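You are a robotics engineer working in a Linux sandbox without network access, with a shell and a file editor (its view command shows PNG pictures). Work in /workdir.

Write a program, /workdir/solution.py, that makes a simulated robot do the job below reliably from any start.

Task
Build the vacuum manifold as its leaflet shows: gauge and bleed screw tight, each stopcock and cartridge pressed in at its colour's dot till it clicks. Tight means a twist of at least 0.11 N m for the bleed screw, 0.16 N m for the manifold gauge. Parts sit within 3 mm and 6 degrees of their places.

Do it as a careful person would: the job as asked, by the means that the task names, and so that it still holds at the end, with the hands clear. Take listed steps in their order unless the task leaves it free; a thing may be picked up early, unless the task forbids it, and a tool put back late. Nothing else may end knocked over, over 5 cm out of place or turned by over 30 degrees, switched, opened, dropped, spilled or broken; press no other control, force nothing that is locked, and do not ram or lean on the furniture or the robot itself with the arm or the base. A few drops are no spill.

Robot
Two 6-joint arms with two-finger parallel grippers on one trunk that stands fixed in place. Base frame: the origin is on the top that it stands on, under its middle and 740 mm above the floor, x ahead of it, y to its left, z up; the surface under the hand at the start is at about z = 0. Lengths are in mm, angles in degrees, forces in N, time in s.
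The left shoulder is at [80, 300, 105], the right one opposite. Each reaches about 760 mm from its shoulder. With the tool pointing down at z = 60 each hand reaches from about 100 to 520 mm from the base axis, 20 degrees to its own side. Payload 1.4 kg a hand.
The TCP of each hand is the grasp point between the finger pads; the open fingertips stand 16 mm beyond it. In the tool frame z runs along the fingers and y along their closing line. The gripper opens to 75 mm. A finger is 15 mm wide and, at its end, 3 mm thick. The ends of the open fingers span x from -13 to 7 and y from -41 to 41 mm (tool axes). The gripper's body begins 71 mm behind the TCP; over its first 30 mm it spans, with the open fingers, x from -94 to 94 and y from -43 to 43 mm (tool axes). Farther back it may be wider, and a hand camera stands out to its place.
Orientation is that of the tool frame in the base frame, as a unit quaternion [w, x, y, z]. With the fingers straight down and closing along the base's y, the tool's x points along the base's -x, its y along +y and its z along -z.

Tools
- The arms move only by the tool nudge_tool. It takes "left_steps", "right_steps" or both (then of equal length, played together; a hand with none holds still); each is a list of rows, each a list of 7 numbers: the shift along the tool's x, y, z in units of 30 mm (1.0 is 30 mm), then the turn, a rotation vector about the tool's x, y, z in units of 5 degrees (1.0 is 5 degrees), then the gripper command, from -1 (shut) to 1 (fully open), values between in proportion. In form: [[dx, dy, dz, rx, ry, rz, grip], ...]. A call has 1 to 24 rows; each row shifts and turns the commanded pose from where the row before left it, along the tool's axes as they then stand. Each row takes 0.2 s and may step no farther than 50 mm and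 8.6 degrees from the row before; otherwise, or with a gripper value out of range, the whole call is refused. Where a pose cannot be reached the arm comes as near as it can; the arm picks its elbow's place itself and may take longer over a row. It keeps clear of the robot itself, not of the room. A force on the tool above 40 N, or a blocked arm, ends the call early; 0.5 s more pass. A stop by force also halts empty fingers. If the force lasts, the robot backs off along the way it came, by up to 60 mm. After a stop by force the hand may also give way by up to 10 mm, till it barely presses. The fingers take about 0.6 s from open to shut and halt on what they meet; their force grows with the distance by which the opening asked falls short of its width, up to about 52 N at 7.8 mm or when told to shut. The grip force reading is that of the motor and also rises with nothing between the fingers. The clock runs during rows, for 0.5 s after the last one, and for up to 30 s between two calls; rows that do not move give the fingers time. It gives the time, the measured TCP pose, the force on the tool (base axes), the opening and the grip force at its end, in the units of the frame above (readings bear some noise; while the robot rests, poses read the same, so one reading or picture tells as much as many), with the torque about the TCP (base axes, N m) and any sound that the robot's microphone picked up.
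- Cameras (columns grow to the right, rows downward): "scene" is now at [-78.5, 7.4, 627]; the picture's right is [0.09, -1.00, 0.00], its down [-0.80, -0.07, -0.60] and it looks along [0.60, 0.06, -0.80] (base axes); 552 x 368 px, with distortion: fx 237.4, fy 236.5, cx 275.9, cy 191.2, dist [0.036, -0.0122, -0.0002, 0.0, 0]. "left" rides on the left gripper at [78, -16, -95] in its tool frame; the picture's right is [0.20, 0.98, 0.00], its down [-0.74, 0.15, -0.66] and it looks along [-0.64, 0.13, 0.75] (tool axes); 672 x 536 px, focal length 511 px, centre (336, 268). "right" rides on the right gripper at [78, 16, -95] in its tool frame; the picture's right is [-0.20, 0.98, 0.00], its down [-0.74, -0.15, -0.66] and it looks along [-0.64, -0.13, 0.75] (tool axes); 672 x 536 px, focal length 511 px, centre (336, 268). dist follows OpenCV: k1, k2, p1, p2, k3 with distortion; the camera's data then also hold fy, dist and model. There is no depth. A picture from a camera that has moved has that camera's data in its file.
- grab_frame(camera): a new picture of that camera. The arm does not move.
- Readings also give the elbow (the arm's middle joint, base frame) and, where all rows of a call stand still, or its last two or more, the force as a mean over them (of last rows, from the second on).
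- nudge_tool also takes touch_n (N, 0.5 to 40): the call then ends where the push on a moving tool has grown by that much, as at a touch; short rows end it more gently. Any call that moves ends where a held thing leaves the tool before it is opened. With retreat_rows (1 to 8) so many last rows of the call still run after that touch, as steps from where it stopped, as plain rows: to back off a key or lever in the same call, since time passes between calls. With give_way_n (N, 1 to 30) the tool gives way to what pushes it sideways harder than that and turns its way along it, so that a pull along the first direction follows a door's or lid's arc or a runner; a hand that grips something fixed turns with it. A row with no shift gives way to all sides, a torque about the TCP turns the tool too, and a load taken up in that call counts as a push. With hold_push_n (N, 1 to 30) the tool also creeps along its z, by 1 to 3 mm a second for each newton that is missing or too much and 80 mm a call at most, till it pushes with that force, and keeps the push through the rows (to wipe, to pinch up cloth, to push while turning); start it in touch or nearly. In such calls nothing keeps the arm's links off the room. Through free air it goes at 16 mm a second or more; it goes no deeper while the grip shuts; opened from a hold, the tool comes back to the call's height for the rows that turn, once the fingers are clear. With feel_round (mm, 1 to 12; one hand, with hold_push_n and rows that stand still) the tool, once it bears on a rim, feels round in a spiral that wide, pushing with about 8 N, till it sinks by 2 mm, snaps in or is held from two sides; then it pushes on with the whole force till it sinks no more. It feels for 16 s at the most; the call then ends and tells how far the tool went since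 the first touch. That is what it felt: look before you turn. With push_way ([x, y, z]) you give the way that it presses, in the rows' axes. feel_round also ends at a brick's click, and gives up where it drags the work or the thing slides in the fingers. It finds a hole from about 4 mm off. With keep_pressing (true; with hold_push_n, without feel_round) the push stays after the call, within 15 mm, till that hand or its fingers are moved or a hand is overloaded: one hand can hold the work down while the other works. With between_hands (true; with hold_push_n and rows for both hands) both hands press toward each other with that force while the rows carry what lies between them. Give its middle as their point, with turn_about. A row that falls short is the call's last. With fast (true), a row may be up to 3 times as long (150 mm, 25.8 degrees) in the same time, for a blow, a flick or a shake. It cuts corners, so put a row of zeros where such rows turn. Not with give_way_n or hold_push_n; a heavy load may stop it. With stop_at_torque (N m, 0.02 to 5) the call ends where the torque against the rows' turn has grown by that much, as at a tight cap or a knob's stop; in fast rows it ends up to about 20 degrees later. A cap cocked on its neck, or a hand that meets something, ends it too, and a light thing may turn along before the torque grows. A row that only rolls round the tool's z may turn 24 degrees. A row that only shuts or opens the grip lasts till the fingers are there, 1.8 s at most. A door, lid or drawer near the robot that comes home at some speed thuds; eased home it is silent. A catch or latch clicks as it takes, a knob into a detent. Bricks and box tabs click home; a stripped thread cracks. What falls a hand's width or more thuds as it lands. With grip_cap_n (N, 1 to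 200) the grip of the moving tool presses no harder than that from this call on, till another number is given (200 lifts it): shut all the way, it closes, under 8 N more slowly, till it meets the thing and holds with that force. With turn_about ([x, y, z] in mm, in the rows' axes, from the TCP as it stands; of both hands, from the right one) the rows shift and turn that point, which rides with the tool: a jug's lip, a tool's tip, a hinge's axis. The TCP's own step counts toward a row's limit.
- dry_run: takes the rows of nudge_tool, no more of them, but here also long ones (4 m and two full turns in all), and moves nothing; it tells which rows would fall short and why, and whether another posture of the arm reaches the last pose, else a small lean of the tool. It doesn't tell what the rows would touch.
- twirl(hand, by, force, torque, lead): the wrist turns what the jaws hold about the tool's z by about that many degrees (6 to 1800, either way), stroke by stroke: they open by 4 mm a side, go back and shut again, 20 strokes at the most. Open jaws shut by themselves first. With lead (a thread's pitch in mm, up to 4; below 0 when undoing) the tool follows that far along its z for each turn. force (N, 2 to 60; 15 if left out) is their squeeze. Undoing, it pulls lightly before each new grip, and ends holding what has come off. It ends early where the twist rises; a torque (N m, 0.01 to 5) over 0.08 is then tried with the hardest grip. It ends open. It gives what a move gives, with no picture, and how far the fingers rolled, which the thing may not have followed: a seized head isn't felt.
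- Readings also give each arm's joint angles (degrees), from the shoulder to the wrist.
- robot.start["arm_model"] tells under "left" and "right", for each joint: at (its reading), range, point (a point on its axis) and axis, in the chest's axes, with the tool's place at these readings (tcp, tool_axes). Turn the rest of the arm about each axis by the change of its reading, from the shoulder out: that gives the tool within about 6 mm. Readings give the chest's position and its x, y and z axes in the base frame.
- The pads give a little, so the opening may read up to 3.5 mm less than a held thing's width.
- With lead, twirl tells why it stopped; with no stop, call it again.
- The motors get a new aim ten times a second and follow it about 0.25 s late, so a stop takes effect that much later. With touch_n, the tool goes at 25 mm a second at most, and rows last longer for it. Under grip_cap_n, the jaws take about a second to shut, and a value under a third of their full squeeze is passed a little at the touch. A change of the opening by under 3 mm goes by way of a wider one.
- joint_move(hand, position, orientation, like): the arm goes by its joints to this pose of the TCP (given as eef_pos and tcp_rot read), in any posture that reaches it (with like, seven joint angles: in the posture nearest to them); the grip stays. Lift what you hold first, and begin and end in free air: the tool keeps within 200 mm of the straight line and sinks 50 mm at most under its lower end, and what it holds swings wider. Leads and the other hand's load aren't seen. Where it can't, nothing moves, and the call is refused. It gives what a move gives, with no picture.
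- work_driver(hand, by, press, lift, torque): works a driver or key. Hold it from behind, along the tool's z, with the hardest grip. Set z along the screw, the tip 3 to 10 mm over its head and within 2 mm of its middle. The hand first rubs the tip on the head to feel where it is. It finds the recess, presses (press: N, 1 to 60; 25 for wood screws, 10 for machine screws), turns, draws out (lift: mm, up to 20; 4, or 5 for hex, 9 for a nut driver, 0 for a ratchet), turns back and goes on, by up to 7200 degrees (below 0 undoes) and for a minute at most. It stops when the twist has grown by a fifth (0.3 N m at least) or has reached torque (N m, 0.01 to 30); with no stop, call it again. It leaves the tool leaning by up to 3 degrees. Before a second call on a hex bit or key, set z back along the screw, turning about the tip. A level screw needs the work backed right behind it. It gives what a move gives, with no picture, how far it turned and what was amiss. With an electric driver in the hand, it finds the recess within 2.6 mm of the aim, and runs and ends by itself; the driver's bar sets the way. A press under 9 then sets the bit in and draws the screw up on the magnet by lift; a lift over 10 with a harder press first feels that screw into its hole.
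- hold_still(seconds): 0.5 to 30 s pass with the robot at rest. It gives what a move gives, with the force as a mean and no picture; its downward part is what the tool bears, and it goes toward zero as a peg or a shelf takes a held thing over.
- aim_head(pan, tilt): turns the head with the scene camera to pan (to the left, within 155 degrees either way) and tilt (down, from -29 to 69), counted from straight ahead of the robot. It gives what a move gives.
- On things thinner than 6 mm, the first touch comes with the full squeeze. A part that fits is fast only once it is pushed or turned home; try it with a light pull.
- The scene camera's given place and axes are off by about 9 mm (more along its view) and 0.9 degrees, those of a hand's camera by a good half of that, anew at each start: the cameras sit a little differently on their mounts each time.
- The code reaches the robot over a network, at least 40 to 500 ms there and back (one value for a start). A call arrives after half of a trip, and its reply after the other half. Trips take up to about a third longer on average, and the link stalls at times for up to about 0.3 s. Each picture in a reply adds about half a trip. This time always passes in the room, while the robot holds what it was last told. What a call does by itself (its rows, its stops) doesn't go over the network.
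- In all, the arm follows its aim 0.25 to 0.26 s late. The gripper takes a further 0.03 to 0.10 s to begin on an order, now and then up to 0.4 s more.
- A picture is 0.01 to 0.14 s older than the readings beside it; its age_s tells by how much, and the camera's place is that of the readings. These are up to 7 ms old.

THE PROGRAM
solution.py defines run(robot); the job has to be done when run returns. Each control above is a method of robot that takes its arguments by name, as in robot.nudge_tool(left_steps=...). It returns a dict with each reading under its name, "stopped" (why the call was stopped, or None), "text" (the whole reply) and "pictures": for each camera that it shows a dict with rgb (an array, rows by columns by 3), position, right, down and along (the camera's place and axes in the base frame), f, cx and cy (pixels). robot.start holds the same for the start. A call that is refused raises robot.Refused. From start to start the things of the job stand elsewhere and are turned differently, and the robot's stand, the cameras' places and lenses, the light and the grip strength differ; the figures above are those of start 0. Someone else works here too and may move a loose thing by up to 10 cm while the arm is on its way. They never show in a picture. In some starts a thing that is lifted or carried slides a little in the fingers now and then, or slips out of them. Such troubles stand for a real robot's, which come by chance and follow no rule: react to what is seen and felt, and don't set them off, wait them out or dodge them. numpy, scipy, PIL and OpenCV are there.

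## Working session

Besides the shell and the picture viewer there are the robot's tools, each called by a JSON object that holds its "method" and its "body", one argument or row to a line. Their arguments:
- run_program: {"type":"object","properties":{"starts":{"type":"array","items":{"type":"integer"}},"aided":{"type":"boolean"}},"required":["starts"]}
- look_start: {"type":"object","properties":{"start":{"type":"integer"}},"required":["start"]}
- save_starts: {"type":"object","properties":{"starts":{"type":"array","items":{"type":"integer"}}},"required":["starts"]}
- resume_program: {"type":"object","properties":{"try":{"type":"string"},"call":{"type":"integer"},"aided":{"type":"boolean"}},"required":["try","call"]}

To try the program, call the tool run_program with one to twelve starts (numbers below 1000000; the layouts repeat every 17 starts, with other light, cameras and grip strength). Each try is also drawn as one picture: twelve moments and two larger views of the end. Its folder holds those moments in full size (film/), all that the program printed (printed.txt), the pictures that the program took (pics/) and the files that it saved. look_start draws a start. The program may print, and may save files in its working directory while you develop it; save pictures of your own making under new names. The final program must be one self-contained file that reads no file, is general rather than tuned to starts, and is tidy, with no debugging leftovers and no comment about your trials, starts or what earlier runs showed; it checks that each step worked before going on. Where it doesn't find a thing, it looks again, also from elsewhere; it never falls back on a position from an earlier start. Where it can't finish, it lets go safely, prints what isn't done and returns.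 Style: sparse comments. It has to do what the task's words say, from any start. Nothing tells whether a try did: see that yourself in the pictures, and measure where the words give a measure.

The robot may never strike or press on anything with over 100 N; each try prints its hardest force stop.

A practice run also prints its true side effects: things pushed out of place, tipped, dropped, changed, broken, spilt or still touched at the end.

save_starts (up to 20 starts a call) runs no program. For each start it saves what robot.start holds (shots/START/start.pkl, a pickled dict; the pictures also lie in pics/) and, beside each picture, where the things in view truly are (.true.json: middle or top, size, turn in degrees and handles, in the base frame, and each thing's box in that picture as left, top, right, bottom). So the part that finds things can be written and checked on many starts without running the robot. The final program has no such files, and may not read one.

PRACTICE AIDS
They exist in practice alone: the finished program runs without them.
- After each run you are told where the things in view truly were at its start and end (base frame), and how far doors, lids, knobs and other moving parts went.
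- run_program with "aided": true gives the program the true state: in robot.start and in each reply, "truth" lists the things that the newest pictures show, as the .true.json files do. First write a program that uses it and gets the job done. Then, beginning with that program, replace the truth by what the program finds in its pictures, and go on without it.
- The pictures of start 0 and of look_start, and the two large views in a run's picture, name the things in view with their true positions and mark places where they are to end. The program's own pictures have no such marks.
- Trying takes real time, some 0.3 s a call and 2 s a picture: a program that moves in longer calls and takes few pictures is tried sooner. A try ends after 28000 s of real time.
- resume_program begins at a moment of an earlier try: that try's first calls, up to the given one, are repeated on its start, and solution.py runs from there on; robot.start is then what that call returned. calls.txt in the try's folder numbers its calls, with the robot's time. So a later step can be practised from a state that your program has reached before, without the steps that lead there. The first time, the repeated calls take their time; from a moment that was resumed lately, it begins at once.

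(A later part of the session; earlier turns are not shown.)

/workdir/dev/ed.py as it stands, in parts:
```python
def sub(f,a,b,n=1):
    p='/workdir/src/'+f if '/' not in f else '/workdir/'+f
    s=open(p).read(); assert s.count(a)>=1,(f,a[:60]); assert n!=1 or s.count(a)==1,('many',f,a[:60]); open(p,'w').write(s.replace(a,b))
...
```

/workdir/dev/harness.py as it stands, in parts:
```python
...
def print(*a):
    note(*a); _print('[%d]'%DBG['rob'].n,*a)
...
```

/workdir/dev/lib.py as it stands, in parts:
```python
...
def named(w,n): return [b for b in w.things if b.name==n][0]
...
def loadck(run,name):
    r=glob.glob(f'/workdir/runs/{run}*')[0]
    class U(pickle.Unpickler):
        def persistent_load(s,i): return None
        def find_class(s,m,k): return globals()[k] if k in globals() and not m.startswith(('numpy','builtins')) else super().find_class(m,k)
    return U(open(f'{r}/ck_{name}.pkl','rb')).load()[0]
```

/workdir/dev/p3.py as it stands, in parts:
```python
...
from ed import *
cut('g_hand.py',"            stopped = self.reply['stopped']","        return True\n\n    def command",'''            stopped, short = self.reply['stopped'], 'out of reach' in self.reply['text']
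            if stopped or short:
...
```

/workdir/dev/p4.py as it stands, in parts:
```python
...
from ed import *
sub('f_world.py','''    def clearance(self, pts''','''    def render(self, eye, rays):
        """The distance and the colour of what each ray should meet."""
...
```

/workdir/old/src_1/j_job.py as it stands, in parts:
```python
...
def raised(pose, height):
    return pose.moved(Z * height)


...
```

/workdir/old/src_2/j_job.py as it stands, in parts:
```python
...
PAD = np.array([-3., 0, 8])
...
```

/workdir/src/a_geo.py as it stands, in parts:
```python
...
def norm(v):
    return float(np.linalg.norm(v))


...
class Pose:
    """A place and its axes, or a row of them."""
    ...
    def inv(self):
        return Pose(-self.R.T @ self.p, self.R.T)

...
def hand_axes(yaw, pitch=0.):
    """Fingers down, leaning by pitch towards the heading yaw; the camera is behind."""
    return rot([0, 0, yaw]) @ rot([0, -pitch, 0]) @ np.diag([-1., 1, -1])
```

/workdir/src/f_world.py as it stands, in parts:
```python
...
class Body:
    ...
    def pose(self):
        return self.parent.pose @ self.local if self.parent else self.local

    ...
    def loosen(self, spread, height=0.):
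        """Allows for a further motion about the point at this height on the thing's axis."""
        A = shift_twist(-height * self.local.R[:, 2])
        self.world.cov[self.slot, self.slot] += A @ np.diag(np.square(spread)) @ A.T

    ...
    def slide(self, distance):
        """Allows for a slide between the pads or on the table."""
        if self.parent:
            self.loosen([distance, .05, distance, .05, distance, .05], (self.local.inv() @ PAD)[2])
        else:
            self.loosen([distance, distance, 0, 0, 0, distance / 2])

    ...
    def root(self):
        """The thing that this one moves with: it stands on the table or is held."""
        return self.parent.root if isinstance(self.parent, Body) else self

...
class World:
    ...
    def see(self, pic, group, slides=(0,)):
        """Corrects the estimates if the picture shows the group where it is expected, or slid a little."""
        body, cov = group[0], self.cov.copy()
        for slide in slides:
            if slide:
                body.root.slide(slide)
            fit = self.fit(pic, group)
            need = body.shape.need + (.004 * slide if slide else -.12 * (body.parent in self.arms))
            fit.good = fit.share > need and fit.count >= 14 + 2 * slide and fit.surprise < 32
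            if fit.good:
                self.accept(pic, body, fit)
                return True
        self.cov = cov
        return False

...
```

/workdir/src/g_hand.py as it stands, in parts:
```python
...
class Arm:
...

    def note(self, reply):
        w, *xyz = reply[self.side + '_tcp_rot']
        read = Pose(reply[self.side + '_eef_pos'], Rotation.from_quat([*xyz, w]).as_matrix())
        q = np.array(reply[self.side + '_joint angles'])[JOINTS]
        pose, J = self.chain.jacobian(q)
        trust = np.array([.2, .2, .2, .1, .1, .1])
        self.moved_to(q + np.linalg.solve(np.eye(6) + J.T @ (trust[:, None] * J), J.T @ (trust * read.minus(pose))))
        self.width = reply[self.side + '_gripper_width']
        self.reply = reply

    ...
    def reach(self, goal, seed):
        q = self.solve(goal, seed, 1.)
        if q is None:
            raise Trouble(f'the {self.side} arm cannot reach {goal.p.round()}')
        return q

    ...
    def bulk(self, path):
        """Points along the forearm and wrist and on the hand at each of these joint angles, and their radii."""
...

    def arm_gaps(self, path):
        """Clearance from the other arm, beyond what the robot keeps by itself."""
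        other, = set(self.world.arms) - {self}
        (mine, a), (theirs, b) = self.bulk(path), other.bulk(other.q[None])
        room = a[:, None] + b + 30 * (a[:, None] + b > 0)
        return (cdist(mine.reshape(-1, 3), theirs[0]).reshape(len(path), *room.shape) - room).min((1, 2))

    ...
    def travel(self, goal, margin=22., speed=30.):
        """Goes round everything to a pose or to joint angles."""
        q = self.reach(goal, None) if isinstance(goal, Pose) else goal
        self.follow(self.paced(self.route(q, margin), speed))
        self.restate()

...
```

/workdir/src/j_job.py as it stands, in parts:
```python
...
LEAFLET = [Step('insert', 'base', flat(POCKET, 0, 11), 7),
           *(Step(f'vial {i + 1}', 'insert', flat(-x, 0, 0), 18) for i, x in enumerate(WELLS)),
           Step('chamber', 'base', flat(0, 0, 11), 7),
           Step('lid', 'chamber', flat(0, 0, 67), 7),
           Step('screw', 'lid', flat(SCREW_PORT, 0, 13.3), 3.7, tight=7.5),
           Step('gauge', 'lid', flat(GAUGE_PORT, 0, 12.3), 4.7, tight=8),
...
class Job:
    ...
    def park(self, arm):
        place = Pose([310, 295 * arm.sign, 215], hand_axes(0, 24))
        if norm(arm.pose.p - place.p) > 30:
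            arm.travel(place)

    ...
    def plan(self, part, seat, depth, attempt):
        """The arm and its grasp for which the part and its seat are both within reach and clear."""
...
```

```bash
cd /workdir; cat src/j_job.py
```

```text
# ---------------------------------------------------------------- the job

Hold = namedtuple('Hold', 'width height spare squeeze weight lift round pitches')
HOLDS = {'insert': Hold(32, 17.5, 18, 8, .5, 25, False, (0, 8, 16)),
         'vial': Hold(16.7, 41, 14, 4.5, 0, 28, True, (0, 8, 16, 24)),
         'chamber': Hold(58, 65, 17, 58, 3, 18, False, (20, 25, 30, 35, 40)),
         'lid': Hold(58, 18, 17, 58, 2.5, 25, False, (0, 8, 16, 24, 32)),
         'screw': Hold(22, 21.5, 16, 22, 0, 22, True, (0, 10, 20, 30, 36)),
         'gauge': Hold(42, 33, 16, 42, .5, 22, True, (0, 10, 20, 30, 36)),
         'stopcock': Hold(13, 39, 14, 13, 0, 32, True, (0, 10, 20, 28, 35, 42)),
         'cartridge': Hold(15.2, 50, 16, 15.2, 0, 34, True, (10, 20, 28, 35, 42))}
# Length and width of the long parts where they fit, and whether they go into (1) or over (-1) their seats.
FITS = {'insert': (136, 32, 1), 'chamber': (242, 50, -1), 'lid': (241, 49, 1)}
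# The way of their leading corner (x, y, z from the rim's corner) and how much they pitch and roll meanwhile.
HOOK = ((-3, -3, 4, 1, 1), (-3, -3, -4, 1, 1), (3.5, -3, -4.5, 1, 1), (2.5, -3, -4, 0, 1), (0, 3.5, -4.5, 0, 1),
        (0, 3, -5.5, 0, 0), (0, 0, -7, 0, 0))
STROKE = 78
MAJOR = ('insert', 'base', 'lid', 'right tray', 'left tray', 'chamber')

# A part goes depth mm into its parent; a threaded one then ends at the height tight.
Step = namedtuple('Step', 'part parent seat depth snaps tight', defaults=(False, None))
LEAFLET = [Step('insert', 'base', flat(POCKET, 0, 11), 7),
           *(Step(f'vial {i + 1}', 'insert', flat(-x, 0, 0), 18) for i, x in enumerate(WELLS)),
           Step('chamber', 'base', flat(0, 0, 11), 7),
           Step('lid', 'chamber', flat(0, 0, 67), 7),
           Step('screw', 'lid', flat(SCREW_PORT, 0, 13.3), 3.7, tight=7.5),
           Step('gauge', 'lid', flat(GAUGE_PORT, 0, 12.3), 4.7, tight=8),
           *(Step(f'{colour} stopcock', 'lid', flat(x, 0, -4), 21, True) for colour, x in PORTS.items()),
           *(Step(f'{colour} cartridge', f'{colour} stopcock', flat(0, 0, 38.2), 8.4, True) for colour in PORTS)]


def sort_of(body):
    return body.kind.split()[-1]


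def any_turn(body):
    return HOLDS[sort_of(body)].round and sort_of(body) != 'stopcock'


def ends_of(body):
    """The points of a part that have to meet their places."""
    return np.zeros((1, 3)) if HOLDS[sort_of(body)].round else np.outer([1, -1], X) * body.shape.skin[:, 0].max()


def grasps(sort, pitch):
    """Poses of the tool in the frame of the part, each with what speaks against it."""
    hold = HOLDS[sort]
    if sort == 'stopcock':
        ways = [(side + off, hold.height + 1.3 * abs(off) ** .5 * (abs(off) > 8), 0, 5 * (abs(off) > 8) + abs(off) / 5)
                for side in (90, 270) for off in (0, 8, -8, 20, -20, 35, -35, 50, -50)]
    elif hold.round:
        ways = [(heading, hold.height, 0, 0) for heading in range(0, 360, 15)]
    else:
        ways = [(heading, hold.height, along, along / 4) for heading in (0, 180) for along in (0, 25, 45)]
    for heading, height, along, cost in ways:
        R = hand_axes(heading, pitch)
        yield Pose([-along * np.cos(heading * DEG), 0, height] - R @ PAD, R), cost + pitch / 3


class Job:
    def __init__(self, robot):
        self.robot, self.world = robot, World()
        self.left, self.right = (Arm(robot, self.world, side) for side in ('left', 'right'))
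        self.head = Head(robot, self.world)
        self.named = {}

    def other(self, arm):
        return self.right if arm is self.left else self.left

    # ------------------------------------------------------------ looking

    def stock(self, kind):
        body = self.named[kind] = self.world.add(kind, None, flat(0, 0, 0, -90), np.zeros(6))
        for i, (part, at) in enumerate(STOCK.get(kind, ())):
            play = .6 if part == 'vial' else .3
            thing = self.world.add(part, body, Pose(at), [play, play, .1, .5, .5, 2 if 'stopcock' in part else .01])
            thing.name = f'vial {i + 1}' if part == 'vial' else part
            self.named[thing.name] = thing
        return body

    def survey(self):
        """Finds the large things with the scene camera, then learns the errors of both arms on them."""
        pic = self.head.picture()
        for kind in MAJOR:
            body = self.stock(kind)
            y = {'left tray': 230, 'right tray': -230}.get(kind, 0)
            for pan in (0, 12, -12, None):
                if self.world.seek(pic, body, (335, y), (245, 210)):
                    break
                if pan is None:
                    raise Trouble(f'the {kind} is nowhere to be seen')
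                self.robot.aim_head(pan=pan + y / 12, tilt=48)
                pic = self.head.picture()
        self.world.put_wall(wall_in(pic) + 15)
        for arm in self.world.arms:
            self.world.see(arm.picture(), [arm])
        for arm in (self.right, self.left):
            tray = arm.side + ' tray'
            for kind, turn in ((tray, 0), ('lid', 20), ('base', -25), ('insert', 30), (tray, -50)):
                self.look(arm, self.named[kind], turn * arm.sign)
            self.park(arm)
        pic.pose = pic.camera.pose
        self.world.put_wall(wall_in(pic) + 3)

    def missing(self, pic, shown):
        """The things on the table that are not in their places, though this share of them is in view."""
        for body in self.world.things:
            if body.parent is None and body.kind in MAJOR:
                fit = self.world.fit(pic.thin_lines() if body.kind == 'chamber' else pic, body.family())
                whole = Edges(pic, [(b.shape, b.pose) for b in body.family()], []).n
                if fit.edges.n > shown * whole and fit.share < body.shape.need:
                    yield body, fit.share

    def check_table(self):
        """Finds again whatever has been moved on the table."""
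        if not any(self.missing(self.head.picture(), .7)):
            return
        for arm in self.world.arms:
            self.park(arm)
        pic = self.head.picture()
        for body, share in list(self.missing(pic, .3)):
            was = body.pose
            if self.world.seek(pic, body, was.p, (130, 130), share + .15):
                print(f'the {body.name} has been moved by {norm(body.pose.p - was.p):.0f} mm')

    def glance(self, arm, *focus):
        """Takes a picture and corrects all that it shows; gives the things that were seen."""
        pic, world = arm.picture(), self.world
        groups, seen = [], []
        for body in world.things:
            covered = body.kind == 'insert' and self.named['chamber'].parent is self.named['base']
            if body.kind in MAJOR and not isinstance(body.parent, Arm) and not covered:
                group = [body]
                for member in group:
                    group += [b for b in world.things if b.parent is member and b.kind not in MAJOR and b not in focus]
                count = Edges(pic, [(b.shape, b.pose) for b in group], world.scene(group)).n
                if count > (12 if body in focus else 50):
                    groups.append((count, group))
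        groups = [group for _, group in sorted(groups, key=lambda g: -g[0])]
        groups += [[body] for body in focus if all(body is not group[0] for group in groups)]
        for slides in ((0,), (3, 10)):
            for group in groups:
                roots = {body.root for body in focus} - {body.root for body in seen}
                if (slides == (0,) or group[0].root in roots) and world.see(pic, group, slides):
                    seen.append(group[0])
        return seen

    @staticmethod
    def viewpoint(arm, point, turn, pitch, distance):
        """The tool's pose for a view of the point just past the fingertips; turn counts from the arm's plane."""
        R = hand_axes(arm.bearing(point) + turn, pitch)
        return Pose(point - R @ (arm.camera.local.p + unit([-.5, .1 * arm.sign, .86]) * distance), R)

    def view(self, arm, point, tools, without=()):
        """Goes to the first of the poses that has room and a free view of the point; false if none has."""
        eyes = np.array([tool @ arm.camera.local.p for tool in tools])
        for tool in itertools.compress(tools, self.world.in_sight(point, eyes, [arm, *without])):
            q = arm.solve(tool)
            if q is not None and arm.gaps([q])[0] > 33:
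                with contextlib.suppress(Blocked):
                    arm.travel(q, 30)
                    return True
        return False

    def look(self, arm, body, turn=0., point=None):
        """Looks at a thing from nearby; true if it was seen."""
        point = body.pose @ (Z * body.shape.skin[:, 2].max()) if point is None else point
        tools = [self.viewpoint(arm, point, turn + swing, pitch, distance) for pitch, distance, swing
                 in itertools.product((5, 15, 25, -8, 38), (215, 240, 265), (0, -25, 25))]
        return self.view(arm, point, tools, body.family()) and body in self.glance(arm, body)

    def watch(self, arm, part):
        """Brings the free hand to where it sees the other hand's part from another side."""
        point = min(part.pose @ (ends_of(part) * .6 + Z * 10), key=lambda end: norm(end - arm.pose.p))
        sight = unit(point - self.other(arm).camera.pose.p)
        tools = {}
        for turn, pitch, distance in itertools.product((0, -20, 20, -40, 40), (0, 15, 30, 45, 60), (230, 280, 330, 390)):
            tool = self.viewpoint(arm, point, turn, pitch, distance)
            tools[tool] = distance / 3 + abs(turn) / 2 + 60 * abs(unit(point - tool @ arm.camera.local.p) @ sight)
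        return self.view(arm, point, sorted(tools, key=tools.get), [part])

    def park(self, arm):
        place = Pose([310, 295 * arm.sign, 215], hand_axes(0, 24))
        if norm(arm.pose.p - place.p) > 30:
            arm.travel(place)

    # ------------------------------------------------------------ taking and placing

    def stance(self, arm, part, tool, lift, slack=5):
        """What speaks against working with the tool at this pose and above it."""
        q = arm.solve(tool, margin=1.7)
        high = None if q is None else arm.solve(raised(tool, lift), q, 1.7)
        if high is None:
            return np.inf
        tight = 2.5 * max(0, slack - min(arm.slack(q), arm.slack(high)))
        hold = HOLDS[sort_of(part)]
        skin = gripper_shape(arm.side, round(min(hold.width + hold.spare, OPEN))).skin
        own = arm.own_gaps([q, high], skin).min()
        skin = np.vstack([raised(tool, h) @ skin[skin[:, 2] < (20 if h else 0)] for h in (0, 12, 30)])
        gap = min(own / 2, self.world.clearance(skin, [*self.world.arms, part]).min())
        return (np.inf if gap < 1 else 60 / min(gap, 14)) + tight + abs(q[5]) / 20 + abs(q[4] - 90) / 10

    def plan(self, part, seat, depth, attempt):
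        """The arm and its grasp for which the part and its seat are both within reach and clear."""
        sort, best = sort_of(part), (np.inf,)
        hold = HOLDS[sort]
        free = any_turn(part)
        for arm, pitch in itertools.product(sorted(self.world.arms, key=lambda a: -a.sign * part.pose.p[1]), hold.pitches):
            across = 30 * (part.pose.p[1] * arm.sign < -120)
            if across + pitch / 3 + 8 > best[0]:
                continue
            tools, costs = zip(*grasps(sort, pitch))
            costs = costs + self.world.rng.uniform(0, 6 * attempt, len(costs))
            picks = np.add(costs, across) + [self.stance(arm, part, part.pose @ tool, hold.lift + 12) for tool in tools]
            puts = np.array([self.stance(arm, part, seat @ tool, depth + 21, 9) if (picks.min() if free else cost) < best[0] else np.inf
                             for tool, cost in zip(tools, picks)])
            i, j = (picks.argmin(), puts.argmin()) if free else ((picks + puts).argmin(),) * 2
            if picks[i] + puts[j] < best[0]:
                best = picks[i] + puts[j], arm, tools[i]
        if best[0] == np.inf:
            raise Trouble(f'no grasp for the {part.name}')
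        note('plan', best[1].side, 'cost %.0f' % best[0], best[2].p, best[2].R[:, 2])
        return best[1:]

    def pick(self, arm, part, grasp):
        hold = HOLDS[sort_of(part)]
        self.park(self.other(arm))
        arm.opening = min(hold.width + hold.spare, OPEN)
        arm.travel(raised(part.pose @ grasp, hold.lift + 10))
        if part not in self.glance(arm, part):
            raise Trouble(f'the {part.name} is not where it was')
        arm.line(raised(part.pose @ grasp, 18))
        if not {part, part.parent} & {*self.glance(arm, part)}:
            raise Trouble(f'the {part.name} is not where it was')
        arm.settle(raised(part.pose @ grasp, 18), 3, 1)
        arm.line(part.pose @ grasp, 6)
        arm.settle(part.pose @ grasp, 1.3)
        note('before grip', (arm.pose.inv() @ part.pose).inv().minus(grasp))
        arm.grip(hold.width - hold.squeeze)
        if not max(arm.opening + 1, hold.width - 4) < arm.width < hold.width + 5:
            arm.grip(hold.width + hold.spare)
            raise Trouble(f'the fingers missed the {part.name}')
        part.pass_to(arm)
        part.loosen([.4, 1.5, .3, 2, 1, .01 if hold.round else 2], hold.height)
        part.spin(5 * (sort_of(part) == 'stopcock'))
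        part.pinch(hold.height, hold.round)
        arm.held, arm.weight = part, hold.weight
        arm.line(raised(arm.pose, hold.lift), 8)
        self.check_hold(arm)
        note('in hand', part.local.inv().minus(grasp), arm.width)

    def check_hold(self, arm, *focus):
        """Measures the held part anew, as it may have slid between the pads; gives the things seen."""
        arm.held.slide(.25)
        seen = self.glance(arm, arm.held, *focus)
        if arm.held not in seen:
            raise Trouble(f'the {arm.held.name} cannot be made out in the hand')
        return seen

    def facing(self, arm, parent, step):
        """The seat, turned to suit the arm where the part's turn is free."""
        if not any_turn(arm.held):
            return step.seat
        return min((step.seat @ flat(0, 0, 0, turn) for turn in range(0, 360, 10)),
                   key=lambda seat: self.stance(arm, arm.held, self.above(arm, parent, seat, 0), step.depth + 21))

    def carry(self, arm, parent, seat, depth, second_look):
        """Brings the held part over its seat; gives the other arm too if its camera looks on."""
        part, other = arm.held, self.other(arm)
        arm.travel(self.above(arm, parent, seat, depth + 20))
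        seen = self.check_hold(arm, parent)
        watched = second_look and self.watch(other, part)
        if watched:
            seen += self.glance(other, part, parent)
        if not any(body.root is parent.root for body in seen):
            raise Trouble(f'the {parent.name} is not where it was')
        return [other] if watched else []

    @staticmethod
    def above(arm, parent, seat, height):
        """The tool's pose with the held part this far above its seat."""
        return raised(parent.pose @ seat, height) @ arm.held.local.inv()

    @staticmethod
    def height(part, parent, seat):
        return ((parent.pose.inv() @ part.pose) @ ends_of(part))[:, 2].max() - seat.p[2]

    def push(self, arm, parent, seat, force):
        goal = self.above(arm, parent, seat, max(self.height(arm.held, parent, seat) - .5, 0))
        arm.press(goal, [-Z * force * share for share in (.4, .7, .9, 1, 1)], arm.held.pose.p)
        self.tell('pressed %g' % force, arm, parent, seat)

    def tell(self, what, arm, parent, seat):
        note(what, (parent.pose.inv() @ arm.held.pose).minus(seat), arm.reply[arm.side + '_ft_force'], arm.heard)

    def hook_in(self, arm, parent, seat, depth, helpers, attempt):
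        """Sets a long part in by one corner, draws it against an end and a side of its seat, and levels it."""
        part, ways = arm.held, []
        length, width, inward = FITS[part.kind]
        for signs in itertools.product((1, -1), (1, -1), (0,)):
            corner, locals_ = np.multiply(signs, [length, width, 0]) / 2, []
            for x, y, z, pitch, roll in HOOK:
                R = rot([-100 * roll / corner[1], 100 * pitch / corner[0], 0])
                locals_.append(Pose(corner - R @ corner + np.multiply(signs, [x, y, 0]) * inward + Z * (depth + z), R))
            if all(arm.solve(self.above(arm, parent, seat @ local, 0), arm.q) is not None for local in locals_):
                ways.append(locals_)
        if not ways:
            raise Trouble(f'no room to set the {part.name} in')
        first, *rest = ways[attempt % len(ways)]
        arm.line(self.above(arm, parent, seat @ first, 0), 6)
        self.inspect(arm, parent, helpers)
        arm.settle(self.above(arm, parent, seat @ first, 0), 1.8, 2)
        self.tell('hover', arm, parent, seat @ first)
        arm.trace([self.above(arm, parent, seat @ local, 0) for local in rest], 2.5)

    def peg_in(self, arm, parent, seat, depth, helpers, attempt):
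        """Lowers a round part into its hole. It rocks upright on the way, as joints in motion follow best."""
        part, angle = arm.held, 2.4 * attempt
        target = flat(*np.array([np.cos(angle), np.sin(angle)]) * .75 * np.sqrt(max(attempt - 1, 0))) @ seat
        axis = parent.pose.R.T @ unit((part.pose.p - arm.chain.points[0]) * [1, 1, 0])

        def over(height):
            return self.above(arm, parent, target.moved(np.r_[0, 0, 0, axis * .2 * height]), depth + height)
        for run_up in range(4):
            arm.line(over(12), 6)
            arm.line(over(3), 2.5)
            if run_up == 0:
                self.inspect(arm, parent, helpers)
            self.tell('hover', arm, parent, target)
            if norm(((parent.pose.inv() @ part.pose).p - target.p)[:2]) < .7 + .15 * run_up:
                break
        arm.line(over(-4), 1.5)

    def inspect(self, arm, parent, helpers):
        self.check_hold(arm, parent)
        for helper in helpers:
            self.glance(helper, arm.held, parent)

    def enter(self, arm, parent, seat, depth, helpers, attempt):
        """One try at getting the held part past the rim of its seat; true if it went in."""
        (self.hook_in if arm.held.kind in FITS else self.peg_in)(arm, parent, seat, depth, helpers, attempt)
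        self.tell('down', arm, parent, seat)
        inside = depth - min(2.4, .5 * depth)
        if self.height(arm.held, parent, seat) > inside:
            self.push(arm, parent, seat, 3.5)
        if self.height(arm.held, parent, seat) < inside:
            return True
        arm.line(raised(arm.pose, 12), 4)
        return False

    def lower(self, arm, parent, seat, step, helpers):
        part = arm.held
        if not any(self.enter(arm, parent, seat, step.depth, helpers, attempt) for attempt in range(7)):
            raise Trouble(f'the {part.name} does not go in')
        if self.height(part, parent, seat) > 3 and 'snap' not in arm.heard:
            arm.line(self.above(arm, parent, seat, 0), 4)
        for force in (13, 19, 26) if step.snaps else (4, 8):
            if 'snap' not in arm.heard:
                self.push(arm, parent, seat, force)
            if 'snap' in arm.heard if step.snaps else self.height(part, parent, seat) < max(2.2, .3 * step.depth):
                return
        raise Trouble(f'the {part.name} does not go home')

    def release(self, arm, parent, seat):
        part = arm.held
        hold = HOLDS[sort_of(part)]
        arm.command([(arm.aim + arm.q) / 2, arm.q])
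        arm.held, arm.weight, arm.way = None, 0., np.zeros(6)
        arm.grip(hold.width + hold.spare)
        part.put(parent, seat, [.45, .45, .4, .4, .4, 5 if sort_of(part) == 'stopcock' else .3])
        arm.rise(30)

    def verify(self, arm, part, seat):
        seen = part in self.glance(arm, part)
        if not seen:
            part.loosen([1, 1, 3, 2, 2, 1])
            seen = self.look(arm, part)
        note('left at', part.local.minus(seat), seen)
        if not seen or abs(self.height(part, part.parent, seat)) > 2.6:
            raise Trouble(f'the {part.name} does not sit in its place')

    def install(self, step, attempt):
        part, parent = self.named[step.part], self.named[step.parent]
        arm = part.parent
        if arm in self.world.arms:
            part.slide(1.5)
        else:
            arm, grasp = self.plan(part, parent.pose @ step.seat, step.depth, attempt)
            self.pick(arm, part, grasp)
        seat = self.facing(arm, parent, step)
        helpers = self.carry(arm, parent, seat, step.depth, attempt > 0 or part.kind in MAJOR)
        self.lower(arm, parent, seat, step, helpers)
        self.release(arm, parent, seat)
        self.verify(arm, part, seat)

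    # ------------------------------------------------------------ turning

    def wrench(self, arm, step, pitch, roll):
        """The tool round the knob, leaning by pitch and turned clockwise by roll from the arm's plane."""
        part = self.named[step.part]
        middle = part.parent.pose @ [*part.local.p[:2], step.tight + HOLDS[step.part].height + .5]
        R = hand_axes(arm.bearing(middle) - roll, pitch)
        return Pose(middle - R @ PAD, R)

    def tighten(self, step):
        part, hold = self.named[step.part], HOLDS[step.part]
        costs = {(arm, pitch): pitch / 3 + norm(part.pose.p - arm.chain.points[0]) / 20
                 + max(self.stance(arm, part, self.wrench(arm, step, pitch, roll), 3) for roll in (-STROKE, -40, 0, 40, STROKE))
                 for arm in self.world.arms for pitch in (0, 8, 16, 24, 32)}
        arm, pitch = min(costs, key=costs.get)
        if costs[arm, pitch] == np.inf:
            raise Trouble(f'no way to turn the {part.name}')

        def sweep(start, end, pace=7.4, **options):
            rolls = np.linspace(start, end, int(abs(end - start) / pace) + 2)[1:]
            return arm.follow(arm.angles([self.wrench(arm, step, pitch, roll) for roll in rolls]), **options)

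        def take(opening):
            arm.grip(opening)
            if arm.width < hold.width - 3.5:
                raise Trouble(f'the fingers missed the {part.name}')

        def let_go():
            arm.opening = hold.width + 14
            arm.command([arm.q] * 3)
            return wrap(arm.bearing(part.pose.p) - arm.pose.yaw + 180)

        self.park(self.other(arm))
        arm.opening = hold.width + 16
        hover = raised(self.wrench(arm, step, pitch + 12, 0), 32)
        arm.travel(hover)
        if part not in self.glance(arm, part):
            raise Trouble(f'the {part.name} is not where it was')
        arm.line(self.wrench(arm, step, pitch, 0), 6)
        self.glance(arm, part)
        note('wrench', arm.side, pitch, costs[arm, pitch])
        seat = Pose([*step.seat.p[:2], step.tight])
        part.put(part.parent, Pose([*part.local.p[:2], step.tight]), [.4, .4, 2, .3, .3, .01])
        roll = 0
        for _ in range(20):
            sweep(roll, -STROKE)
            note('back', arm.pose.minus(self.wrench(arm, step, pitch, -STROKE)))
            take(hold.width - 4)
            free = sweep(-STROKE, STROKE, stop_at_torque=.12)
            note('stroke', arm.width, arm.reply[arm.side + '_ft_force'], arm.reply[arm.side + '_wrist_torque'], arm.pose.minus(self.wrench(arm, step, pitch, STROKE)))
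            roll = let_go()
            if not free:
                break
        sweep(roll, -45)
        take(0)
        sweep(-45, -3, 2, stop_at_torque=.25)
        note('twist', arm.q[5], arm.aim[5], arm.reply[arm.side + '_wrist_torque'], arm.heard)
        for _ in range(45):
            yielded = arm.twist(-Z * .58)
            note('hold', yielded, arm.reply[arm.side + '_wrist_torque'], arm.heard)
            if yielded < .45 and arm.reply[arm.side + '_wrist_torque'][2] > .32:
                break
        else:
            raise Trouble(f'the {part.name} is not tight')
        let_go()
        arm.line(hover)
        self.verify(arm, part, seat)

    # ------------------------------------------------------------ the whole

    def recover(self):
        for arm in self.world.arms:
            if not arm.held and arm.width > arm.opening + 1:
                arm.command([arm.q])
                arm.grip(arm.width + 14)
            if arm.gaps([arm.q])[0] < 25:
                arm.rise(35)
            if not arm.held:
                self.park(arm)

    def do(self, step):
        placed = False
        for attempt in range(4):
            try:
                self.check_table()
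                if not placed:
                    self.install(step, attempt)
                    placed = True
                if step.tight:
                    self.tighten(step)
                return
            except Dropped:
                raise
            except Trouble as trouble:
                print(f'{trouble}; trying again')
                self.recover()
        raise Trouble(f'the {step.part} could not be fitted')
```

```bash
cd /workdir; ls dev runs; cat dev/build.py; cat dev/harness.py 2>/dev/null; cat dev/smoke.py; cat dev/xd.py; cat dev/lib.py; cat dev/n1.py; cat dev/n2.py; cat dev/ed.py
```

```text
dev:
G.json
an1.py
ba.py
base0.py
build.py
cams.pkl
cmp.py
d.py
data.py
dry.py
e1.py
e2.py
e3.py
e4.py
e5.py
e6.py
e7.py
e8.py
e9.py
ed.py
f1.py
gshapes.py
harness.py
kin0.py
l1.py
l2.py
l3.py
l4.py
l5.py
l6.py
l7.py
l8.py
l9.py
lib.py
m1.py
m2.py
m3.py
m4.py
m5.py
mont.py
mounts.pkl
n1.py
n2.py
p1.py
p2.py
p3.py
p4.py
s1.py
s2.py
s3.py
s4.py
s5.py
s6.py
s7.py
sh.py
smoke.py
t1.py
t2.py
t3.py
t4.py
t5.py
t6.py
t7.py
t8.py
u1.py
u2.py
u3.py
u4.py
u5.py
u6.py
u7.py
u8.py
u9.py
w1.py
w2.py
x0.py
x1.py
x2.py
xa.py
xb.py
xd.py
z.py

runs:
003_start0
004_start0
005_start0
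005_start10
005_start3
005_start7
006_start0
007_start0
008_start0
009_start0
010_start1
010_start2
010_start3
010_start4
015_start0
015_start1
015_start3
015_start4
017_start11
017_start15
017_start16
017_start2
017_start5
017_start6
017_start8
017_start9
018_start0
018_start10
018_start12
018_start13
018_start14
018_start3
018_start7
019_start17
019_start18
019_start19
019_start20
019_start21
019_start24
019_start25
019_start27
019_start29
019_start30
019_start31
019_start32
import sys,glob,os
o=dict(RESUME=None,FROM=None,UNTIL=None,SAVE=1,X=None)
o.update(a.split('=') for a in sys.argv[1:])
s=''.join(open(f).read() for f in sorted(glob.glob('/workdir/src/*.py')))
if o['RESUME']:
    r,c=o['RESUME'].split(':'); o['RESUME']=glob.glob(f'/workdir/runs/{r}/ck_{c}.pkl')[0]
    for l in open(os.path.dirname(o['RESUME'])+'/notes.txt'):
        if l.startswith('== '+c.replace('_',' ')): print(l)
s+='\n\n'+''.join(f'{k}={(int(v) if str(v).isdigit() else v)!r}\n' for k,v in o.items() if k!='X')+open('/workdir/dev/harness.py').read()
if o['X']: s+='\n'+open('/workdir/dev/'+o['X']).read()
open('/workdir/solution.py','w').write(s); compile(s,'s','exec')
import pickle, time, sys, io, traceback, re
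np.set_printoptions(precision=1,suppress=True,linewidth=200)
NOTES=open('notes.txt','w')
_print=print
def note(*a):
    _print('  [%d]'%DBG['rob'].n,*['%.1f'%v if isinstance(v,float) else v for v in a],file=NOTES,flush=True)
def print(*a):
    note(*a); _print('[%d]'%DBG['rob'].n,*a)
class Rob:
    def __init__(s,robot): s.r=robot; s.start=robot.start; s.Refused=robot.Refused; s.n=0; s.log=[]; s.truth={}
    def __getattr__(s,name):
        def call(**k):
            try: r=getattr(s.r,name)(**k)
            except s.Refused as e:
                note('REFUSED',name,str(e)[:200]); raise
            s.n+=1
            for t in r.get('truth') or []: s.truth[t['name']]=t
            s.log.append((s.n,name,k,{a:b for a,b in r.items() if a not in('pictures',)}))
            for l in r['text'].split('\n'):
                if name!='grab_frame' and not re.match(r'(t:|left_|right_|chest|head pan|truth|(left|right) joints allow)',l): note('<%s> %s'%(name,l[:260]))
            return r
        return call
class Pk(pickle.Pickler):
    def persistent_id(s,o): return 'robot' if isinstance(o,Rob) else None
def unpickle(f,rob):
    class U(pickle.Unpickler):
        def persistent_load(s,i): return rob
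        def find_class(s,m,n): return globals()[n] if n in globals() and not m.startswith(('numpy','builtins')) else super().find_class(m,n)
    return U(f).load()
def dump(o,f):
    import types
    m=sys.modules.setdefault(Job.__module__,types.ModuleType(Job.__module__))
    for k,v in list(globals().items()):
        if isinstance(v,type): setattr(m,k,v)
    Pk(f).dump(o)
DBG=dict(pic=None,fits=[],n=0,rob=None)
def flush():
    pic=DBG['pic']
    if pic is None: return
    k=2; a=cv2.resize(pic.rgb.astype(np.uint8)[:,:,::-1],None,fx=k,fy=k,interpolation=cv2.INTER_CUBIC)
    txt=[]
    for g,f in DBG['fits']:
        e=f.edges; ok=getattr(f,'seen',None)
        if ok is None or len(ok)!=e.n: ok=np.zeros(e.n,bool)
        for uv,o in zip(e.uv,ok): cv2.circle(a,tuple(((uv+.5)*k*4-2).astype(int)),6 if pic.grain==1 else 3,((0,255,0) if getattr(f,'good',1) else (255,255,0)) if o else (0,0,255),-1,cv2.LINE_AA,2)
        txt.append('%s %.2f n%d s%.0f%s'%(g,f.share,f.count,f.surprise,'' if getattr(f,'good',1) else ' BAD'))
        FITLOG.append((DBG['n'],pic.grain,g,f.share,f.count,e.n,f.surprise,getattr(f,'good',None)))
    if pic.rgb.shape[1]>600: a=a[::-1,::-1].copy()
    for i,t in enumerate(['call %d'%DBG['n']]+txt): cv2.putText(a,t,(8,30+30*i),0,.9,(0,255,255),2,cv2.LINE_AA)
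    cv2.imwrite('d%04d.jpg'%DBG['n'],a,[1,70])
    bad=[t for t in txt if 'BAD' in t]
    if bad: note('pic',DBG['n'],'; '.join(bad))
    DBG['pic']=None
_fit=World.fit
def fit_(s,pic,group,*a,**k):
    if DBG['pic'] is None or DBG['n']!=DBG['rob'].n:
        flush(); DBG.update(pic=pic,fits=[],n=DBG['rob'].n)
        if SAVE:
            with open('w%04d.pkl'%DBG['n'],'wb') as f: dump((s,{**vars(pic),'rgb':cv2.imencode('.jpg',pic.rgb.astype(np.uint8),[1,97,cv2.IMWRITE_JPEG_SAMPLING_FACTOR,cv2.IMWRITE_JPEG_SAMPLING_FACTOR_444])[1],'blurs':{}}),f)
    f=_fit(s,pic,group,*a,**k); DBG['fits'].append((getattr(group[0],'name','fingers'),f)); return f
World.fit=fit_
_glance=Job.glance
def glance_(s,*a,**k):
    r=_glance(s,*a,**k); flush(); return r
Job.glance=glance_
_note=Arm.note
def note_(s,reply):
    _note(s,reply)
    if hasattr(s,'aim'): AIMS.append((DBG['rob'].n,s.side,s.aim.copy(),s.q.copy(),np.r_[reply[s.side+'_ft_force'],reply[s.side+'_wrist_torque']],s.held and s.held.name,s.pose.p,s.pose.R,s.held and s.held.pose.p,s.held and s.held.pose.R))
Arm.note=note_; AIMS=[]; FITLOG=[]
def checkpoint(job,name):
    with open('ck_%s.pkl'%name.replace(' ','_'),'wb') as f: dump((job,name,DBG['rob'].n),f)
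    _print('==',name,'call',DBG['rob'].n,'%.0fs'%(time.time()-T0),'cpu %.0f'%time.process_time(),file=NOTES,flush=True)
T0=time.time()
def run(robot):
    rob=DBG['rob']=Rob(robot); skip=None; job=None
    try:
        if RESUME:
            job,skip,rob.n=unpickle(open(RESUME,'rb'),rob); skip=FROM or skip
        else:
            job=Job(rob); job.survey()
        for step in LEAFLET:
            if skip and step.part!=skip: continue
            skip=None
            checkpoint(job,step.part)
            if step.part==UNTIL: break
            job.do(step)
        else:
            for arm in job.world.arms: job.park(arm)
            print('all done')
    except Exception as e:
        note(traceback.format_exc()[-900:]); print('ENDED',repr(e))
        if job:
            for side in('scene','left','right'): rob.grab_frame(camera=side)
            checkpoint(job,'end')
    flush(); pickle.dump((rob.log,AIMS,FITLOG),open('log.pkl','wb'))
"""runs the built solution.py against a stub that moves as told and shows stale pictures"""
import sys,os,pickle,runpy,numpy as np,shutil
os.makedirs('/tmp/smoke',exist_ok=True); os.chdir('/tmp/smoke')
G=runpy.run_path('/workdir/solution.py'); G=G['run'].__globals__
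from scipy.spatial.transform import Rotation as Ro
st=pickle.load(open('/workdir/shots/3/start.pkl','rb'))
class Stub:
    class Refused(Exception): pass
    def __init__(s):
        s.start=st; s.r={k:v for k,v in st.items() if k not in('arm_model',)}; s.r['text']=''; s.r['stopped']=None; s.n=0
        s.ch={a:G['Chain'](st,a) for a in('left','right')}; s.q={a:np.array(st[a+'_joint angles'])[G['JOINTS']] for a in s.ch}
    def grab_frame(s,camera): return s.r
    def aim_head(s,**k): return s.r
    def joint_move(s,**k): return s.r
    def nudge_tool(s,**k):
        s.n+=1
        if s.n>int(sys.argv[1]): raise SystemExit('smoke ok')
        a='left' if 'left_steps' in k else 'right'; c=s.ch[a]; p=c.forward(s.q[a])
        for r in k[a+'_steps']:
            p=p@G['Pose'](np.array(r[:3])*30,G['rot'](np.array(r[3:6])*5)); s.q[a]=c.inverse(p,s.q[a],0,0)[0]
        x,y,z,w=Ro.from_matrix(p.R).as_quat()
        s.r={**s.r,a+'_joint angles':list(np.insert(s.q[a],2,0)),a+'_eef_pos':list(p.p),a+'_tcp_rot':[w,x,y,z],a+'_gripper_width':(r[6]+1)*37.5}
        return s.r
G['run'](Stub())
def run(robot):
    rob=DBG['rob']=Rob(robot); out=[]
    rng=np.random.default_rng(int(abs(robot.start['left_eef_pos'][0])*1000+abs(robot.start['right_eef_pos'][2])*10))
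    job=Job(rob); job.survey(); checkpoint(job,'insert')
    col=list(COLOURS); rng.shuffle(col)
    names=['vial 1','screw','gauge',col[0]+' stopcock',col[1]+' cartridge','vial 2',rng.choice(['insert','lid','chamber'])]
    T={'vial':'amber vial','screw':'bleed screw','gauge':'manifold gauge','insert':'vial insert','lid':'manifold lid','chamber':'manifold chamber'}
    for name in names:
        try:
            step=[s for s in LEAFLET if s.part==name][0]; part=job.named[name]; base=job.named['base']
            z={'vial':11,'screw':91,'gauge':90,'stopcock':74,'cartridge':112,'insert':11,'chamber':11,'lid':78}[sort_of(part)]
            seat=base.pose@flat(step.seat.p[0]*(sort_of(part)!='vial')+rng.uniform(-30,30)*(sort_of(part) in('vial','cartridge')),0,z)
            before=rob.grab_frame(camera='scene')['pictures']['scene']
            arm,grasp=job.plan(part,seat,step.depth,0); job.pick(arm,part,grasp)
            goals=[raised(seat@flat(0,0,0,t),step.depth+20)@part.local.inv() for t in (range(0,360,20) if any_turn(part) else [0])]
            qs=[q for q in map(arm.solve,goals) if q is not None]; q=min(qs,key=lambda q:abs(q[5])+abs(q[4]-90))
            path=arm.paced(arm.route(q,22),30); k=max(1,int(len(path)*rng.uniform(0.05,.95)))
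            arm.follow(path[:k]); at=part.pose
            arm.held,arm.weight=None,0.; arm.grip(HOLDS[sort_of(part)].width+8); heard=arm.heard
            part.put(None,flat(2000,0),np.zeros(6))
            arm.rise(30); job.park(arm)
            r=rob.grab_frame(camera='scene'); after=r['pictures']['scene']
            ts=[t for t in r['truth'] if t['name']==T.get(sort_of(part),name)]
            if sort_of(part)=='vial':
                known=[b.pose.p for b in job.world.things if b.kind=='vial' and b is not part]+[np.array(o['truth']['centre']) for o in out if o['truth'] and 'vial' in o['name']]
                ts=[t for t in ts if min(norm((np.array(t['centre'])-p)[:2]) for p in known)>6]
            t=ts[0] if ts else None
            print(name,'from',at.p.round(),'%d/%d'%(k,len(path)),t and (t['centre'],t['yaw'],t['tilt']),heard)
            rec=dict(name=name,at=(at.p,at.R),truth=t,before=before,after=after,views=[],n=rob.n); out.append(rec)
            with open('w%04d.pkl'%rob.n,'wb') as f: dump((job.world,None),f)
            p=np.array(t['centre'],float) if t else at.p*[1,1,0]
            arm=job.left if p[1]>0 else job.right
            for turn,d in((0,300),(35*arm.sign,230)):
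                if job.view(arm,p,[job.viewpoint(arm,p,turn+sw,pi,d+dd) for pi,dd,sw in itertools.product((5,15,25,-8,38),(0,-25,25),(0,-25,25))]):
                    job.glance(arm); rec['views'].append(DBG['n'])
            job.park(arm)
            if t: part.put(None,flat(p[0],p[1],-20+(20 if name in FITS else 0),t['yaw']),np.zeros(6))
        except Trouble as e:
            print(name,'trouble',e)
            for a in job.world.arms: a.held=None
            job.recover()
    flush(); pickle.dump((rob.log,AIMS,FITLOG),open('log.pkl','wb')); pickle.dump(out,open('drops.pkl','wb'))
import glob,pickle,sys,time,json
sys.path.insert(0,'/workdir/dev')
from mont import mont
for _f in sorted(glob.glob('/workdir/src/*.py')): exec(compile(open(_f).read(),_f,'exec'))
np.set_printoptions(precision=2,suppress=True,linewidth=200)
def loadw(run,n):
    r=glob.glob(f'/workdir/runs/{run}*')[0]
    class U(pickle.Unpickler):
        def persistent_load(s,i): return None
        def find_class(s,m,k): return globals()[k] if k in globals() and not m.startswith(('numpy','builtins')) else super().find_class(m,k)
    w,d=U(open(f'{r}/w{int(n):04d}.pkl','rb')).load()
    pic=Picture.__new__(Picture); pic.__dict__.update(d); pic.rgb=cv2.imdecode(d['rgb'],1).astype(np.float32)
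    return w,pic
def named(w,n): return [b for b in w.things if b.name==n][0]
def side_view(pic,pose,half=22,z0=-6,z1=50,k=9):
    """rectify onto the plane through the axis facing the camera"""
    e=unit((pose.inv()@pic.pose.p)*[1,1,0]); t=np.cross(Z,e)
    xs,zs=np.meshgrid(np.arange(-half,half,1/k),np.arange(z1,z0,-1/k))
    a=lookup(pic.rgb,pic.project(pose@(xs[...,None]*t+zs[...,None]*Z)))
    a=(255*(a/255)**.7).astype(np.uint8)[:,:,::-1].copy()
    for z in range(-5,z1,5):
        y=int((z1-z)*k); cv2.line(a,(0,y),(14,y),(0,255,0),1); cv2.putText(a,str(z),(16,y+4),0,.4,(0,255,255))
    for x in range(-20,21,5): cv2.line(a,(int((x+half)*k),a.shape[0]-10),(int((x+half)*k),a.shape[0]),(0,255,0),1)
    return a
def note(*a): print('   ',*a)
def loadck(run,name):
    r=glob.glob(f'/workdir/runs/{run}*')[0]
    class U(pickle.Unpickler):
        def persistent_load(s,i): return None
        def find_class(s,m,k): return globals()[k] if k in globals() and not m.startswith(('numpy','builtins')) else super().find_class(m,k)
    return U(open(f'{r}/ck_{name}.pkl','rb')).load()[0]
import sys; sys.path.insert(0,'/workdir/dev')
from lib import *
def drops():
    for r in sorted(glob.glob('/workdir/runs/018_*')):
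        for d in pickle.load(open(r+'/drops.pkl','rb')): d['run']=r.split('/')[-1]; yield d
if __name__=='__main__':
  ims=[]
  for d in drops():
    if not d['truth'] or not d['views'] or d['name'] in FITS: continue
    try: w,pic=loadw(d['run'],d['views'][-1])
    except Exception as e: print(e); continue
    uv=pic.project(np.array(d['truth']['centre'],float)); a=cv2.getRectSubPix(pic.rgb,(190,190),tuple(uv))[::-1,::-1,::-1]
    a=(255*(a/255)**.8).astype(np.uint8).copy(); cv2.putText(a,'%s %s t%d'%(d['run'][9:],d['name'][:9],d['truth']['tilt']),(2,12),0,.45,(0,255,255))
    ims.append((d['name'].split()[-1] if 'vial' not in d['name'] else 'vial',a))
  ims.sort(key=lambda p:p[0]); mont([a for _,a in ims],'v/a.png',8,False)
import sys; sys.path.insert(0,'/workdir/dev')
from n1 import *
def tones(b):
    s=sort_of(b)
    return {'vial':[AMBER],'screw':[BLACK,BRASS],'gauge':[DIAL,STEEL,BRASS]}.get(s) or [np.multiply(COLOURS[b.kind.split()[0]],.8)]
def cases():
  for d in drops():
    if not d['truth'] or not d['views']: continue
    yield d
def load(d,k):
    w,pic=loadw(d['run'],d['views'][k]); b=named(w,d['name']); w.things.remove(b); return w,pic,b
if __name__=='__main__':
  for d in cases():
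    if d['name'] in FITS: continue
    w,pic,b=load(d,0); t=time.time(); S=w.strays(pic,tones(b)); uv=pic.project(np.array(d['truth']['centre'],float))
    e=[int(norm(pic.project(s)-uv)) for s in S]
    print(d['run'][9:],d['name'][:11],d['truth']['tilt'],e[:7],len(e),end=' | ')
def sub(f,a,b,n=1):
    p='/workdir/src/'+f if '/' not in f else '/workdir/'+f
    s=open(p).read(); assert s.count(a)>=1,(f,a[:60]); assert n!=1 or s.count(a)==1,('many',f,a[:60]); open(p,'w').write(s.replace(a,b))
def cut(f,a,b,new):
    p='/workdir/src/'+f if '/' not in f else '/workdir/'+f
    s=open(p).read(); i=s.index(a); j=s.index(b,i+1) if b else len(s); open(p,'w').write(s[:i]+new+s[j:])
```

```bash
cd /workdir; cat > /tmp/e1.py <<'EOF'
import sys; sys.path.insert(0,'/workdir/dev')
from ed import *
# --- slides
sub('f_world.py',"self.loosen([distance, .05, distance, .05, distance, .05], (self.local.inv() @ PAD)[2])",
 "self.loosen(distance * np.array([1, .2, 1, .25, 1, .25]), (self.local.inv() @ PAD)[2])")
sub('f_world.py',"""                body.root.slide(slide)
""","""                body.root.slide(slide)
                pic.camera.parent.loosen(slide)
""")
sub('g_hand.py',"""    def note(self, reply):
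""","""    def loosen(self, size):
        rest = slice(self.slot.stop - 6, self.slot.stop)
        self.world.cov[rest, rest] += np.diag((.8 * size * self.REST) ** 2)

    def note(self, reply):
""")
sub('g_hand.py','''    def arm_gaps(self, path):
        """Clearance from the other arm, beyond what the robot keeps by itself."""
        other, = set(self.world.arms) - {self}
        (mine, a), (theirs, b) = self.bulk(path), other.bulk(other.q[None])
''','''    def arm_gaps(self, path, q=None):
        """Clearance from the other arm as it stands or at the angles q, beyond what the robot keeps by itself."""
        other, = set(self.world.arms) - {self}
        (mine, a), (theirs, b) = self.bulk(path), other.bulk((other.q if q is None else q)[None])
''')
sub('j_job.py','''    def park(self, arm):
        place = Pose([310, 295 * arm.sign, 215], hand_axes(0, 24))
        if norm(arm.pose.p - place.p) > 30:
            arm.travel(place)
''','''    def park(self, arm, *work):
        """Takes the hand aside, clear of the other one at the poses of its work."""
        other = self.other(arm)
        places = [arm.reach(Pose([x, y * arm.sign, z], hand_axes(0, pitch)), None) for x, y, z, pitch in PARKS]
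        path = np.array([other.q] + [other.reach(pose, None) for pose in work])
        q = max(places, key=lambda q: min(other.arm_gaps(path, q).min(), 30))
        if np.abs(q - arm.q).max() > 5:
            arm.travel(q)
''')
sub('j_job.py',"STROKE = 78\n","STROKE = 78\nPARKS = ((310, 295, 215, 24), (400, 320, 250, 45), (290, 330, 330, 55))\n")
EOF
python /tmp/e1.py; grep -n "fell short\|== \|trying\|plan" runs/019_start19/notes.txt | tail -12; cat > dev/n3.py <<'EOF'
import sys; sys.path.insert(0,'/workdir/dev')
from lib import *
job=loadck('019_start19','red_stopcock')
print(job.left.chain.range)
for name in ['red stopcock','yellow stopcock','green stopcock','blue stopcock','red cartridge']:
    step=[s for s in LEAFLET if s.part==name][0]; part=job.named[name]
    try: arm,g=job.plan(part,job.named['lid'].pose@step.seat,step.depth,0)
    except Trouble as e: print(e); continue
    other=job.other(arm)
    path=np.array([arm.reach(raised(part.pose@g,h),None) for h in (0,42)])
    print(name,[arm.arm_gaps(path,other.reach(Pose([x,y*other.sign,z],hand_axes(0,p)),None)) for x,y,z,p in PARKS])
EOF
python dev/n3.py
```

```text
70:  [218] plan left cost 16 [ 3.8 -2.2 28.9] [-0.2  0.1 -1. ]
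115:== gauge call 315 1660s cpu 171
116:  [316] plan left cost 19 [ 2.8 -4.8 39.5] [-0.2  0.3 -0.9]
156:== red stopcock call 391 2112s cpu 186
157:  [392] plan right cost 35 [ 1.  -7.  43.8] [-0.1  0.6 -0.8]
168:== yellow stopcock call 420 2225s cpu 194
169:  [421] plan left cost 59 [-0.  -6.4 44.7] [ 0.   0.5 -0.9]
171:  [424] the left arm fell short; trying again
190:    raise Blocked(f'the {self.side} arm fell short')
191:<run_path>.Blocked: the left arm fell short
193:  [425] ENDED Blocked('the left arm fell short')
194:== end call 428 2254s cpu 200
[[-148.  173.]
 [ -88.  118.]
 [   2.  175.]
 [ -88.   88.]
 [   2.  178.]
 [-118.  118.]]
    plan right cost 35 [ 0.98 -6.98 43.83] [-0.08  0.57 -0.82]
red stopcock [array([368.04, 366.61]), array([406.39, 397.83]), array([414.77, 405.56])]
    plan left cost 58 [-0.89 -6.34 44.66] [ 0.07  0.46 -0.88]
yellow stopcock [array([-1.28, -6.59]), array([62.19, 60.67]), array([48.6 , 31.42])]
    plan right cost 24 [ 0.77 -5.5  45.49] [-0.05  0.34 -0.94]
green stopcock [array([401.1 , 398.67]), array([426.39, 423.82]), array([451.98, 445.92])]
    plan right cost 25 [-0.   -5.56 45.49] [ 0.    0.34 -0.94]
blue stopcock [array([356.41, 355.06]), array([394.78, 386.11]), array([403.91, 394.59])]
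    plan right cost 20 [-0.   -5.56 56.49] [ 0.    0.34 -0.94]
red cartridge [array([409.46, 409.16]), array([445.05, 437.54]), array([449.68, 434.06])]
```

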